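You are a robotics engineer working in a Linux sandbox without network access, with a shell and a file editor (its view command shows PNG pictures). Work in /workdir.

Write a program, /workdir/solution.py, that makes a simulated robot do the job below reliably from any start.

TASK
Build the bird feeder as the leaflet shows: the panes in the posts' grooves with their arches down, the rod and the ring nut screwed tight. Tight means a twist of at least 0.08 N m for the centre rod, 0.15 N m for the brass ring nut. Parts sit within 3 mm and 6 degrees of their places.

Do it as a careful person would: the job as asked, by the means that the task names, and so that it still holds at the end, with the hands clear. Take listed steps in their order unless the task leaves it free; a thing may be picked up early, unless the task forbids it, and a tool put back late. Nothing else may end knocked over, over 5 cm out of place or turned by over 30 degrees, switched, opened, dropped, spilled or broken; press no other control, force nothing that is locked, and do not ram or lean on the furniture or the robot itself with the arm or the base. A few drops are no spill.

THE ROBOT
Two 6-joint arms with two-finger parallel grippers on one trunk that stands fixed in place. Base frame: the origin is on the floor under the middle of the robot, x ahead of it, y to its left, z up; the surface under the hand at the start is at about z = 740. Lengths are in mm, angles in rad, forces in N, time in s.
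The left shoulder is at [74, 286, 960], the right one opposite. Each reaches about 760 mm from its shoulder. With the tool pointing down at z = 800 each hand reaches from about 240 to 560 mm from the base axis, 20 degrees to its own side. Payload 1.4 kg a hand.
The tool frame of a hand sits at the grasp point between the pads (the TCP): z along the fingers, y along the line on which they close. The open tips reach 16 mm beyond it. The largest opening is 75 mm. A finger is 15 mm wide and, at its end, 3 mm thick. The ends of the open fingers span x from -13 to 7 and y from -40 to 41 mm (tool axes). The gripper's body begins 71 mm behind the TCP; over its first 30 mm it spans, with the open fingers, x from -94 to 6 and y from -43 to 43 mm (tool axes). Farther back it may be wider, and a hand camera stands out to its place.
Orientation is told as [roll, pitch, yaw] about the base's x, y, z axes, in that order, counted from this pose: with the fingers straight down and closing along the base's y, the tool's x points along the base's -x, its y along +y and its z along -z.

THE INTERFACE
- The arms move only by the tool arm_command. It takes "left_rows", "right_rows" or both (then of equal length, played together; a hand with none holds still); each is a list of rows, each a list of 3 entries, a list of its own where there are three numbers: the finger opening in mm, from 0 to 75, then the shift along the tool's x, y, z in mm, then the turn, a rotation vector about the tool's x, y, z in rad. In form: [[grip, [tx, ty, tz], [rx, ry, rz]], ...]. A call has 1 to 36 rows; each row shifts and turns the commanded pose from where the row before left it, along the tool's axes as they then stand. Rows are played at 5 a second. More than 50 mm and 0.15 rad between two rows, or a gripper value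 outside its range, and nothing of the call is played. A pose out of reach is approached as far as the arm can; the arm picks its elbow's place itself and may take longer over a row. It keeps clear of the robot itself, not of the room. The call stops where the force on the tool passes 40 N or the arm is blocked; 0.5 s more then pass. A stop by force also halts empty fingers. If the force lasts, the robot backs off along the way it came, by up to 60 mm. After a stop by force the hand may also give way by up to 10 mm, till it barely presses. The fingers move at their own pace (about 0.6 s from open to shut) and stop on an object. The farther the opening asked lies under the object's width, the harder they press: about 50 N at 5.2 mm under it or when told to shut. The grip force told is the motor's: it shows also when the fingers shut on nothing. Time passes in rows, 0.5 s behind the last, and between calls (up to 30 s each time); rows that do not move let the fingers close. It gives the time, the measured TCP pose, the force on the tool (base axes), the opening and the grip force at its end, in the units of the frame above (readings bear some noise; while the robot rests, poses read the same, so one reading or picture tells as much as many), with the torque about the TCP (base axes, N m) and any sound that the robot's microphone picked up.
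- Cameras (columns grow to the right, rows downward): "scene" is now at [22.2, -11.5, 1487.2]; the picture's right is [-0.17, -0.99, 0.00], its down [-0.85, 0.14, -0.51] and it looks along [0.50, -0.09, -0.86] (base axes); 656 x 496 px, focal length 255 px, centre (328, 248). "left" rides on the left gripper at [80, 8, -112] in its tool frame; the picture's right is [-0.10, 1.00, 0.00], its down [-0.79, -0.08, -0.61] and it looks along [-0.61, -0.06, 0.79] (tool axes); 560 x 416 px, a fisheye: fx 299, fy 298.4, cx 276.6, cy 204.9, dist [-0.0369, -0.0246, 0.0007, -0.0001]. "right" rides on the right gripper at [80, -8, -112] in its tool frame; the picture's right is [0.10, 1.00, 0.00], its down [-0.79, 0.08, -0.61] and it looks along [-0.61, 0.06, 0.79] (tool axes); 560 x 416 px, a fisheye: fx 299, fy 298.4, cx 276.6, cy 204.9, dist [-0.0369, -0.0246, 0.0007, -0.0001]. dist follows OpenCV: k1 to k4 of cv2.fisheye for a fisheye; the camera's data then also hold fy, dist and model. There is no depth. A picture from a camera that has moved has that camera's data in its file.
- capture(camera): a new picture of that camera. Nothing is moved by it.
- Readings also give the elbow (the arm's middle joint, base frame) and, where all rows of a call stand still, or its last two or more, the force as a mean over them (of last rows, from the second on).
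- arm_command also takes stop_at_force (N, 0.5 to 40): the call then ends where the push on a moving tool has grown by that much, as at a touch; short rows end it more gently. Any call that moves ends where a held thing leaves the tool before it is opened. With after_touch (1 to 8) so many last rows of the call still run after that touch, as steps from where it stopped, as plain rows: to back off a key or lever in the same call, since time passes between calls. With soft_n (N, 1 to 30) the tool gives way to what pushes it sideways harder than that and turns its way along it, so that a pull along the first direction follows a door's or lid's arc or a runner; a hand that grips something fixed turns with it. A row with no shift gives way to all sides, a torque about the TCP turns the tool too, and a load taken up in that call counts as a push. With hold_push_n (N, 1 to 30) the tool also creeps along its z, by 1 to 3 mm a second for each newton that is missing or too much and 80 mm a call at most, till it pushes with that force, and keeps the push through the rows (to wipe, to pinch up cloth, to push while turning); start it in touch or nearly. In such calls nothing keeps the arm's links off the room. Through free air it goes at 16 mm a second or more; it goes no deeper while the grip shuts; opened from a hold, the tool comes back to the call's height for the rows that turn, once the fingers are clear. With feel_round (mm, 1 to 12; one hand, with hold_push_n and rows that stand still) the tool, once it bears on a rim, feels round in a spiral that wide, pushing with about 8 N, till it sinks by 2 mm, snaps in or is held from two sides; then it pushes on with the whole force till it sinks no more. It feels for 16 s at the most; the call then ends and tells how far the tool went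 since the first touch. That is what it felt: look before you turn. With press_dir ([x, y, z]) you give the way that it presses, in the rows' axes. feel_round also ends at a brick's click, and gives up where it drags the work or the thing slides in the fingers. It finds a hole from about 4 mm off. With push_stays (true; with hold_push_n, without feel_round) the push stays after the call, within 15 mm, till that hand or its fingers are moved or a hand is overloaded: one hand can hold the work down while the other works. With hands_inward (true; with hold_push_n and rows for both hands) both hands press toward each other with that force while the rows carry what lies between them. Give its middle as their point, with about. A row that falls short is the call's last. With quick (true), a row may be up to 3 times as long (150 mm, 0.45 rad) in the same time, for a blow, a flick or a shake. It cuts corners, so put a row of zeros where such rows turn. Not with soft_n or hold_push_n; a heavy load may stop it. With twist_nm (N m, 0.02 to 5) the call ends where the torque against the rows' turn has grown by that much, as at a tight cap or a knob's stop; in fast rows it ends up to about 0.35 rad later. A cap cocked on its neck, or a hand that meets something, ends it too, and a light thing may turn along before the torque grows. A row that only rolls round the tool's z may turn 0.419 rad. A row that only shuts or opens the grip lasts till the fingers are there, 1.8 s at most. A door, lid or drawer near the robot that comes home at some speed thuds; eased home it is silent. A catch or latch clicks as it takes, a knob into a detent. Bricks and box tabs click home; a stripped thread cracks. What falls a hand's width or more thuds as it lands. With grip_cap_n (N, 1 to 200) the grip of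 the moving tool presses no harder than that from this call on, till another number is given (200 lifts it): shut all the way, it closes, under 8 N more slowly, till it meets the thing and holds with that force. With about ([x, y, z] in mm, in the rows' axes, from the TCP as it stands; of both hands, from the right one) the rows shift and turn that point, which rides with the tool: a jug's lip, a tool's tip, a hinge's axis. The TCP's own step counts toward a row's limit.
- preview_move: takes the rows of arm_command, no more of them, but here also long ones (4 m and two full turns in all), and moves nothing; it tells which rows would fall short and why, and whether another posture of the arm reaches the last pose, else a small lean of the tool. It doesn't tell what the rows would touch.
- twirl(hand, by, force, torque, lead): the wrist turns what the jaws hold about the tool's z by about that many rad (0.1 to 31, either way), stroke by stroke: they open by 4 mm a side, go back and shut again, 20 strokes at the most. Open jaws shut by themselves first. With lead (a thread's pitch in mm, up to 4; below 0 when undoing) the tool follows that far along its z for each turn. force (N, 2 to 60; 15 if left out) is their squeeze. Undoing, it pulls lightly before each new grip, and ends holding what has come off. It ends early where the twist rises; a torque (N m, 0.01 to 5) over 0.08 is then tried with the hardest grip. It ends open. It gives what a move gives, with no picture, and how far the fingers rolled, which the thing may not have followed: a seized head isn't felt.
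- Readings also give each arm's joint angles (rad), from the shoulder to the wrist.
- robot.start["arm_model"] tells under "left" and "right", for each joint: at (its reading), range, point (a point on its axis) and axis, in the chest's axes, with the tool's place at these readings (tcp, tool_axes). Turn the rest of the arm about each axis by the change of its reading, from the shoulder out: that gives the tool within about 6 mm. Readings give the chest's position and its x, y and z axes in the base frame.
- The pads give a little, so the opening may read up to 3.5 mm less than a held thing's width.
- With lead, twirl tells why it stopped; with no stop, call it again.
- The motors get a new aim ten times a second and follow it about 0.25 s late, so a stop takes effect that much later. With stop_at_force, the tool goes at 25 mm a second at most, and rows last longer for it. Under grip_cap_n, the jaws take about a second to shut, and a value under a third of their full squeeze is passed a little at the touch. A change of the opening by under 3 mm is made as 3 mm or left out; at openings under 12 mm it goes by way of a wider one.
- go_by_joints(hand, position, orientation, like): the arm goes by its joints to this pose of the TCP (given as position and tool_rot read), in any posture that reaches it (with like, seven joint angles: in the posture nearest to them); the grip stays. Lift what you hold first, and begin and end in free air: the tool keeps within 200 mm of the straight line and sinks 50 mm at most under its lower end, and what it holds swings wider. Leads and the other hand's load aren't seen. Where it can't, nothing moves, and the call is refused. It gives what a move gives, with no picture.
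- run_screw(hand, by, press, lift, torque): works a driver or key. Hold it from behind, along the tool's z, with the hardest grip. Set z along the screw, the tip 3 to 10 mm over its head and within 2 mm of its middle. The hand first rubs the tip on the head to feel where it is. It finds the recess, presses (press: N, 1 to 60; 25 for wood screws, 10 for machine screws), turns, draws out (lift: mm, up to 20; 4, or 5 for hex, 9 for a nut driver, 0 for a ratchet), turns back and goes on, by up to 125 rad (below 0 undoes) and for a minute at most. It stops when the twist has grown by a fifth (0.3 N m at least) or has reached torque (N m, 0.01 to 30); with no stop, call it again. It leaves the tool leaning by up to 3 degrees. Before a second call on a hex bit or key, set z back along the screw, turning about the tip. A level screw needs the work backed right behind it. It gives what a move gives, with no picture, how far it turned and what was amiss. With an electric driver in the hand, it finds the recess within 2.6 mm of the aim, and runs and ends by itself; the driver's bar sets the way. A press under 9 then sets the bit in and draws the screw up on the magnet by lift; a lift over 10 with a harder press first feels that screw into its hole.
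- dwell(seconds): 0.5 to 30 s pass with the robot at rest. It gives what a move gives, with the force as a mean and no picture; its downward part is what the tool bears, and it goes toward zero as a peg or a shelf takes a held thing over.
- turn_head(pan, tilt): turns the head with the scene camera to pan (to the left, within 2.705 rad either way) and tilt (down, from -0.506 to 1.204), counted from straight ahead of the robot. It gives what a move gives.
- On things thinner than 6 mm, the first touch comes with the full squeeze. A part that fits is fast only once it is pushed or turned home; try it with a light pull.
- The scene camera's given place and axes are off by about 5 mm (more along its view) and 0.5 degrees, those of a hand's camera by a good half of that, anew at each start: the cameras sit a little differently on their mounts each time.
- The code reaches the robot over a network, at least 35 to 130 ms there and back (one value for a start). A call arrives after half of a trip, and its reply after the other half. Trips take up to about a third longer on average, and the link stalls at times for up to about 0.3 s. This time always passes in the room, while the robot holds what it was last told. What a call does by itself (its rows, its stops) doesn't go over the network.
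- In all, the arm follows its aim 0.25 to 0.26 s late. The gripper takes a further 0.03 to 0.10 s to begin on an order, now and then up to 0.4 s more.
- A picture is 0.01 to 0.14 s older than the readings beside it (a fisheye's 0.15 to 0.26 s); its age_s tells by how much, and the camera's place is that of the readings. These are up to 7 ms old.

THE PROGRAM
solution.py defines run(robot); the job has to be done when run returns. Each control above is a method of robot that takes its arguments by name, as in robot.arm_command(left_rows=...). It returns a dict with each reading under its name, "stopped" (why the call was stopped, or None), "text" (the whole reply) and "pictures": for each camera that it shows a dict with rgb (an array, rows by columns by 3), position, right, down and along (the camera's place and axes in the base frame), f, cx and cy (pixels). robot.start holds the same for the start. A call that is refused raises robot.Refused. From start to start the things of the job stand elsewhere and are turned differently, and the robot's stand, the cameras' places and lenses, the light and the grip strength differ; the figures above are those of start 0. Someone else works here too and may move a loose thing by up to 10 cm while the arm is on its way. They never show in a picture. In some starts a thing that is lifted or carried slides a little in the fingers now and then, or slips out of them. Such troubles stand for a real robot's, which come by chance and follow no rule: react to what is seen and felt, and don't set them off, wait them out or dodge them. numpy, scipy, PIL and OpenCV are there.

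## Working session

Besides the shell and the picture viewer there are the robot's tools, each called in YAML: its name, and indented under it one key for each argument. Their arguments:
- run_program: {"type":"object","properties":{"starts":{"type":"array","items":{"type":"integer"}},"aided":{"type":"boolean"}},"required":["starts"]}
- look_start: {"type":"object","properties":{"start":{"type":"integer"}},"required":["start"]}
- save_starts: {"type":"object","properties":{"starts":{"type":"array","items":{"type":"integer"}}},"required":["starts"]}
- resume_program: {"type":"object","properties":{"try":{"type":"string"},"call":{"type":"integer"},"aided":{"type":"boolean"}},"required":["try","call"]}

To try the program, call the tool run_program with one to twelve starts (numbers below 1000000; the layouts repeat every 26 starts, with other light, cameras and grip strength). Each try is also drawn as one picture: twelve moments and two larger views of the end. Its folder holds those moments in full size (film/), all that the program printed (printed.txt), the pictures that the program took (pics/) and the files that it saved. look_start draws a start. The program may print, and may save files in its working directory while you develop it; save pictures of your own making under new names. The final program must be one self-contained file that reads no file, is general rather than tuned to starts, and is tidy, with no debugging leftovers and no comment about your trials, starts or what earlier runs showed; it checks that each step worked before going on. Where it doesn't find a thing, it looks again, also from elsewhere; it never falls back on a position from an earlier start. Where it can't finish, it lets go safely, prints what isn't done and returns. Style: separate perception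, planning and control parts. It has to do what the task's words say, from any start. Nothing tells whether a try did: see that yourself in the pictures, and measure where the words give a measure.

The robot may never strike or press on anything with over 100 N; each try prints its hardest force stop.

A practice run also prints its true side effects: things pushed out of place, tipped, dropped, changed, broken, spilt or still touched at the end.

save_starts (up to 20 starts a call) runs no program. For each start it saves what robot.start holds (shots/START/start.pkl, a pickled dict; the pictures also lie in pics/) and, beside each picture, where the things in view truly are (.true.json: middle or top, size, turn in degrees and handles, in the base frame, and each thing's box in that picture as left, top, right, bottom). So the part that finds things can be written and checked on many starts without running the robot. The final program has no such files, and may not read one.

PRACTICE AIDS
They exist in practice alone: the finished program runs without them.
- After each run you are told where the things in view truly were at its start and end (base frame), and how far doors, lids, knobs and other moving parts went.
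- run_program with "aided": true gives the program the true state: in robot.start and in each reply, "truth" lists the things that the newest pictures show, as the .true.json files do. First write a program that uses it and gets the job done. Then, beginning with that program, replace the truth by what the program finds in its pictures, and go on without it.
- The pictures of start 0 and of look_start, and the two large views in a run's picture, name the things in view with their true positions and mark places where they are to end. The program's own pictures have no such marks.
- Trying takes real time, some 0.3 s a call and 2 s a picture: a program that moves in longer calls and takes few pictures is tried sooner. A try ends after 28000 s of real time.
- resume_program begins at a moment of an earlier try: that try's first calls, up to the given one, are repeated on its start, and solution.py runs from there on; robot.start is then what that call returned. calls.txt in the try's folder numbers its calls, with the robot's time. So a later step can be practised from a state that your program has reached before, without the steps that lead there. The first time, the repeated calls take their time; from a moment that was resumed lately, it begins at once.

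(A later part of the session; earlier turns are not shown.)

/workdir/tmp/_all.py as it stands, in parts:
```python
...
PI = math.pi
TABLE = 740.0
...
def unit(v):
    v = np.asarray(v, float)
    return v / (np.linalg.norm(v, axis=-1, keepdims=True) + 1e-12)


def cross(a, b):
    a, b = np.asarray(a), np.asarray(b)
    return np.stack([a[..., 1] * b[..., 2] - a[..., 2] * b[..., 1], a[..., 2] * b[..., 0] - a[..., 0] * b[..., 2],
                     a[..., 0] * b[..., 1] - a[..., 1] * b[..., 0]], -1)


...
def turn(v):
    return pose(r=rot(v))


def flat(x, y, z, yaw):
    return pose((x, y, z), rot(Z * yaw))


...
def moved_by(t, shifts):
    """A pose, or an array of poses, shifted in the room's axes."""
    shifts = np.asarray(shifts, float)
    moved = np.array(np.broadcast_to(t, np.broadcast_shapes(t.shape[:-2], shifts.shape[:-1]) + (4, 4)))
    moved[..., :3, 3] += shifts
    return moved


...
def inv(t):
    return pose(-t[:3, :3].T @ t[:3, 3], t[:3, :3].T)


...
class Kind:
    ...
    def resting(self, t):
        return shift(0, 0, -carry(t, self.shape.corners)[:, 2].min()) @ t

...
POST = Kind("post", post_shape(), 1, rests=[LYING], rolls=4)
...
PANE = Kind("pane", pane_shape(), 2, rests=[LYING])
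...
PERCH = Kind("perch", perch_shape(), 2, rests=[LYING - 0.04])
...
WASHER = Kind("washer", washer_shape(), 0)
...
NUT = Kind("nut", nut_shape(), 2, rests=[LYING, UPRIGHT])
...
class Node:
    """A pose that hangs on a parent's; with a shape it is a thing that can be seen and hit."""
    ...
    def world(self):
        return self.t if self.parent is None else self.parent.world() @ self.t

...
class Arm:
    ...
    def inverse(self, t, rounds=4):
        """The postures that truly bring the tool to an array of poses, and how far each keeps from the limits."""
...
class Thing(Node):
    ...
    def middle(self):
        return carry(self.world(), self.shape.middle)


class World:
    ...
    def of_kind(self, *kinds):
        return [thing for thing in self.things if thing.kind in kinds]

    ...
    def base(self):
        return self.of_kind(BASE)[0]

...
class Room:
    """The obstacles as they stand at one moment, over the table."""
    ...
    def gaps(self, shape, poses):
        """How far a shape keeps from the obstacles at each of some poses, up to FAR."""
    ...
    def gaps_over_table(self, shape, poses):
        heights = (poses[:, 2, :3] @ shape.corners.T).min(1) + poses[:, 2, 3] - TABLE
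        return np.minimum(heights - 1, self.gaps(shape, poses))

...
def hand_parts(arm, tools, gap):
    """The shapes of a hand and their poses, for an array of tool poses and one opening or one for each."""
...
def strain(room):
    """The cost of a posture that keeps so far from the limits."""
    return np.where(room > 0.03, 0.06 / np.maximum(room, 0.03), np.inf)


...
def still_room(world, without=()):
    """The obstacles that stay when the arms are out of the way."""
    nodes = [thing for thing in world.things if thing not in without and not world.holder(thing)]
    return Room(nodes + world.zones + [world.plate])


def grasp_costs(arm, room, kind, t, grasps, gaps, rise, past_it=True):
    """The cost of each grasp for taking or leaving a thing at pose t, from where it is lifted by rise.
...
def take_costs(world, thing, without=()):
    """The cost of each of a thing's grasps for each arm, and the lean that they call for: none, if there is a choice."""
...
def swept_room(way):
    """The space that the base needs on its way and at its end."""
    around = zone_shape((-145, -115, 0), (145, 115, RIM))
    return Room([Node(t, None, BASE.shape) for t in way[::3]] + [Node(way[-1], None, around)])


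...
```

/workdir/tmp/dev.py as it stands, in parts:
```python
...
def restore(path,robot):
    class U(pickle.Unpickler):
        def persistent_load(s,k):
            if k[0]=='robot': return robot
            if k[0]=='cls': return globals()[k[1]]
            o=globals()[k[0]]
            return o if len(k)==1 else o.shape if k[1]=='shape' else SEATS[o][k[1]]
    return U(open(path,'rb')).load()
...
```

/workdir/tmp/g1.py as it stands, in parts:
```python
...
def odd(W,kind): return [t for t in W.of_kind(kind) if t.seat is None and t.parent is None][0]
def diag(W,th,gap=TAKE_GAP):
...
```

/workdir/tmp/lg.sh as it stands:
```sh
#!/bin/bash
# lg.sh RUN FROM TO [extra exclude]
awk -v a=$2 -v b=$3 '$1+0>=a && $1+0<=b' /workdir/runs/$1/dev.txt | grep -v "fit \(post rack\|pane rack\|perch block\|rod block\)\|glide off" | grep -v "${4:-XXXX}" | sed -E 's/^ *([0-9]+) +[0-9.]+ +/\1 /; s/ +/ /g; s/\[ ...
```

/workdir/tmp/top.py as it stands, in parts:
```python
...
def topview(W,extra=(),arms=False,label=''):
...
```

```bash
cd /workdir/tmp; cat > g4.py <<'EOF'
from g1 import *
from top import topview
def W_(p):
    job=restore('029_start'+p)
    for t in job.world.things: t.shape=t.kind.shape
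    return job.world
if __name__=='__main__':
    ims=[]
    W=W_('12/cp0512.pkl'); th=max(W.of_kind(PERCH),key=lambda t:t.middle()[0]); diag(W,th); ims.append(topview(W,label='12 512'))
    for t in W.of_kind(PERCH,NUT): print(t.name,t.middle().round(),np.isfinite(take_costs(W,t)[0]).sum((1,2)))
    W=W_('12/cp0957.pkl'); diag(W,W.of_kind(WASHER)[0])
    W=W_('11/cp0475.pkl'); diag(W,odd(W,POST)); ims.append(topview(W,label='11 475'))
    for t in W.of_kind(PANE):
        if t.parent is None: diag(W,t)
    W=W_('10/cp0698.pkl'); ims.append(topview(W,arms=True,label='10 698')); a=W.right if W.right.held else W.left; print(a.name,inv(a.held.t).round(2),a.gap)
    W=W_('8/cp0390.pkl'); ims.append(topview(W,label='8 390'))
    cv2.imwrite('o.png',cv2.resize(np.vstack([np.hstack(ims[:2]),np.hstack(ims[2:])]),None,fx=.8,fy=.8,interpolation=cv2.INTER_AREA))
EOF
OMP_NUM_THREADS=1 python3 g4.py
```

```text
perch [750.9 -90.8 745.4] [0.01 1.   0.02] depth 0.0
  left unreachable -0.08
  right 4 [ 35.  12. -17.] [ 0.69  0.46 -0.56] [-11.7   0.   -8.6] -11.7 perch block part1
  right 4 [ 35.  12. -17.] [ 0.69  0.46 -0.56] [-11.7   0.   -8.6] -11.7 perch block part1
  right 4 [ 37.  13. -17.] [ 0.74  0.38 -0.55] [-11.7  -0.1  -8. ] -11.7 perch block part1
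perch [ 556. -111.  765.] [36 90]
perch [ 374. -309.  745.] [  2 256]
perch [668. 101. 745.] [46  0]
perch [751. -91. 745.] [0 0]
nut [691. 360. 752.] [1 0]
washer [699.3 548.1 744.8] [0. 0. 1.] depth 0.0
  left unreachable -0.02
  right unreachable -0.08
post [ 504.5 -128.1  747.9] [ 0.  1. -0.] depth 24
  left 57 [ 0. 13. 15.] [ 0.56 -0.04 -0.83] [-7.  -4.8 -5.1] -7.0 post part0
  left 57 [ 0. 11. 42.] [ 0.78 -0.06 -0.62] [-7.4 -4.3 -5.3] -7.4 post part0
  left 57 [ 0. 11. 27.] [ 0.78 -0.06 -0.62] [-7.5  4.8 -5.2] -7.5 post part0
  right 33 [ 0. 13.  2.] [ 0.29 -0.02 -0.96] [-6.8 -5.  -5.1] -7.2 post part0
  right 33 [ 0. 13. 18.] [ 0.29 -0.02 -0.96] [-6.9 -5.  -4.7] -10.5 post part0
  right 33 [ 0. 13. 15.] [ 0.56 -0.04 -0.83] [-6.9 -4.6 -5.1] -6.9 post part0
pane [512.7 212.3 741.5] [ 0. -1.  0.] depth 0
  left 95 [-28. -17.  13.] [ 0.08  0.43 -0.9 ] [ 1.5 10.8 10.5] 2.3 pane part3
  left 95 [-28. -18.  11.] [ 0.06  0.29 -0.96] [ 1.5 12.  11.6] 2.4 pane part3
  left 95 [ 28. -17.   8.] [ 0.03  0.15 -0.99] [ 1.5 18.8 13.5] 2.0 pane part2
  right 272 [-25.   0. 100.] [ 0.19  0.98 -0.  ] [-42.5 -42.5 -30.5] -17.5 perch block part5
  right 272 [-21.   0. 100.] [ 0.19  0.98 -0.  ] [-42.5 -42.5 -30.5] -17.4 perch block part6
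  right 272 [-24.   0. 101.] [ 0.34  0.94 -0.  ] [-42.5 -42.5 -30.5] -17.4 perch block part5
pane [ 447.3 -213.8  769.6] [-0. -1. -0.] depth 4
  left 99 [-28. -17.  -7.] [ 0.68 -0.02 -0.73] [ 4.5 11.3 10. ] 4.5 pane part2
  left 99 [-28. -10.  -4.] [ 0.68 -0.02 -0.73] [ 4.5 11.   9.8] 4.5 pane part2
  left 99 [-28. -16.  -9.] [ 0.78 -0.02 -0.62] [ 4.5 12.6 11.5] 4.5 pane part2
  right 30 [-28. -17.  -7.] [ 0.68 -0.02 -0.73] [ 4.7 23.7 17.7] 4.7 pane part2
  right 30 [-28. -10.  -4.] [ 0.68 -0.02 -0.73] [ 4.7 19.  10.7] 4.7 pane part2
  right 30 [-28. -18.  -4.] [ 0.56 -0.01 -0.83] [ 4.7 25.  17.7] 4.7 pane part2
pane [ 184.8 -502.   741.5] [ 0.  1. -0.] depth 0
  left unreachable -0.08
  right 155 [28. 18.  6.] [-0.27 -0.34 -0.9 ] [1.6 7.2 5.3] 4.4 pane part3
  right 155 [-28.  18.   6.] [-0.27 -0.34 -0.9 ] [ 1.6  7.  13.6] 4.8 pane part2
  right 155 [-28.  17.   6.] [-0. -0. -1.] [1.6 8.7 8.8] 2.7 pane part2
pane [ 395.2 -501.7  741.5] [ 0.  1. -0.] depth 0
  left unreachable -0.08
  right 80 [28. 16. 16.] [-0.59 -0.34 -0.73] [-32.9 -24.1 -32.9] -32.9 zone part3
  right 80 [28.  9. 10.] [-0.59 -0.34 -0.73] [-36.3 -27.5 -36.3] -36.3 zone part3
  right 80 [ 28.  14. -14.] [ 0.68  0.39 -0.62] [-34.5 -28.3 -38. ] -38.0 zone part2
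right [[  0.89  -0.     0.46 -53.6 ]
 [  0.46  -0.15  -0.88  11.19]
 [  0.07   0.99  -0.13  21.77]
 [  0.     0.     0.     1.  ]] 10.5
```

View /workdir/tmp/o.png

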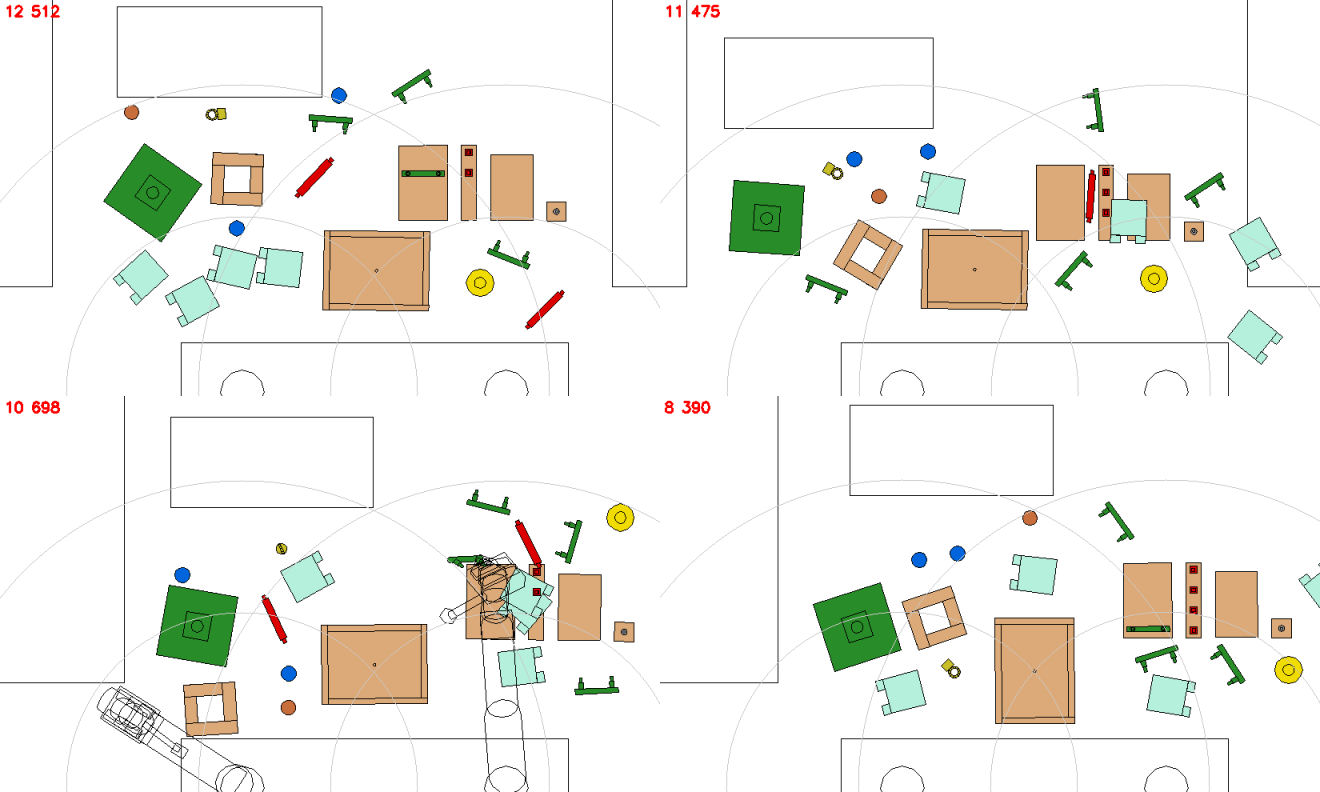

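```bash
cd /workdir/tmp; ./lg.sh 029_start10 679 698 'fit' | head -20; cat > g5.py <<'EOF'
from g4 import *
W=W_('10/cp0698.pkl'); arm=W.right; rng=np.random.default_rng(0); keep_off=swept_room(W.base.t[None])
thing, room = arm.held, still_room(W, [arm.held])
brink, grasp = 25 + thing.shape.radius, inv(thing.t)
spots = rng.uniform((215, W.sides[0] + brink, -PI), (620, W.sides[1] - brink, PI), (3000, 3))
spots = np.array([flat(x, y, TABLE, yaw) for x, y, yaw in spots])
rests = [rest @ spin for rest, _ in thing.kind.rests for spin in thing.kind.spins]
rest = min(rests, key=lambda t: (t @ grasp)[2, 2].round(1)); print((rest@grasp).round(2))
for tip in np.arange(0, 1.6, 0.25):
    poses = spots @ thing.kind.resting(turn(tip * unit(cross((rest @ grasp)[:3, 2], -Z))) @ rest)
    costs = strain(arm.inverse(poses @ grasp, 1)[1]); poses=poses[np.isfinite(costs)]
    free = np.minimum(room.gaps(thing.shape, poses), keep_off.gaps(thing.shape, poses)); ok=poses[free>13]
    c=np.array([grasp_costs(arm, room, thing.kind, moved_by(t, 3 * Z), grasp[None], arm.gap + 16, 40)[0] for t in ok[:60]])
    tool=moved_by(ok[0],3*Z)@grasp; parts=hand_parts(arm,tool[None],arm.gap+16); me=Room([Node(moved_by(ok[0],3*Z),None,thing.shape)])
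    print(tip,len(poses),len(ok),np.sort(c)[:3],[round(me.gaps_over_table(*p)[0],1) for p in parts])
EOF
OMP_NUM_THREADS=1 python3 g5.py; sed -n 1,75p ../src/b_shape.py | grep -n "def \|beads" 
```

```text
679 LIKELY post 8 shots share 0.70 merit 461 lead 9 [615 -350 755] [0.09 0.99 -0.12]
679 bring perch ([0 83 39])
679 find perch None
681 find perch right
683 take right[-54 15 22]z[0.46 -0.88 -0.13] perch
683 close_on right[-54 15 22]z[0.46 -0.88 -0.13] perch
688 grip (0,200.00) right tcp[277.6 -271.2 758.8] gap10.5 F 57.6 M -0.02 -0.04 spring 0.0
690 rake right perch
696 find perch None
698 TROUBLE no free place for the perch
698 AGAIN no free place for the perch
698 bring perch ([0 83 39])
698 TROUBLE no free place for the perch
698 AGAIN no free place for the perch
698 bring perch ([0 83 39])
698 TROUBLE no free place for the perch
698 AGAIN no free place for the perch
698 bring perch ([0 83 39])
698 TROUBLE no free place for the perch
698 AGAIN no free place for the perch
[[  0.89  -0.     0.46 -53.6 ]
 [ -0.05  -0.99   0.1  -21.31]
 [  0.46  -0.11  -0.88  17.25]
 [  0.     0.     0.     1.  ]]
0.0 832 92 [inf inf inf] [np.float64(25.0), np.float64(25.0), np.float64(1.3), np.float64(-0.9)]
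0.25 932 114 [inf inf inf] [np.float64(25.0), np.float64(25.0), np.float64(5.8), np.float64(-0.9)]
0.5 995 149 [inf inf inf] [np.float64(25.0), np.float64(25.0), np.float64(5.8), np.float64(-0.9)]
0.75 1056 178 [inf inf inf] [np.float64(25.0), np.float64(25.0), np.float64(5.8), np.float64(-0.9)]
1.0 1066 188 [inf inf inf] [np.float64(25.0), np.float64(25.0), np.float64(5.8), np.float64(-0.9)]
1.25 1021 216 [inf inf inf] [np.float64(25.0), np.float64(25.0), np.float64(5.8), np.float64(-0.9)]
1.5 899 213 [inf inf inf] [np.float64(25.0), np.float64(25.0), np.float64(5.8), np.float64(-0.9)]
17:    def __init__(self, colour, grain=8.0):
21:    def solid(self, corners):
26:    def line(self, a, b, face, other, kind, pitch=4.0):
34:    def square(self, x, y, z, half_x, half_y, hole=False, pitch=4.0):
41:    def mortise(self, x, y, z, half, chamfer):
48:    def bore(self, t, radius, chamfer=0.0):
56:    def circle(self, t, radius, face, other, kind):
63:    def box(self, low, high, kind=None, pitch=4.0):
68:    def edges_of_box(self, low, high, kind, pitch):
```

```bash
cd /workdir; ls; wc -l src/*.py; ls runs | tail -20; df -h /workdir | tail -1
```

```text
build.py
pics
runs
shots
solution.py
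src
start0
tmp
   160 src/a_geom.py
   156 src/b_shape.py
    54 src/c_robot.py
   349 src/c_things.py
   231 src/d_vision.py
   180 src/e_arm.py
   230 src/f_world.py
   273 src/g_find.py
   185 src/h_lost.py
   216 src/i_route.py
   334 src/j_grasp.py
    82 src/k_site.py
   119 src/m_drive.py
   235 src/n_skills.py
   314 src/o_fit.py
   227 src/p_job.py
  3345 total
027_start1
027_start2
027_start3
027_start4
027_start5
027_start6
028_start0
028_start1
028_start14
028_start2
028_start3
028_start4
028_start5
028_start6
029_start10
029_start11
029_start12
029_start13
029_start8
029_start9
/dev/vda        252G  5.9G   76G   8% /
```

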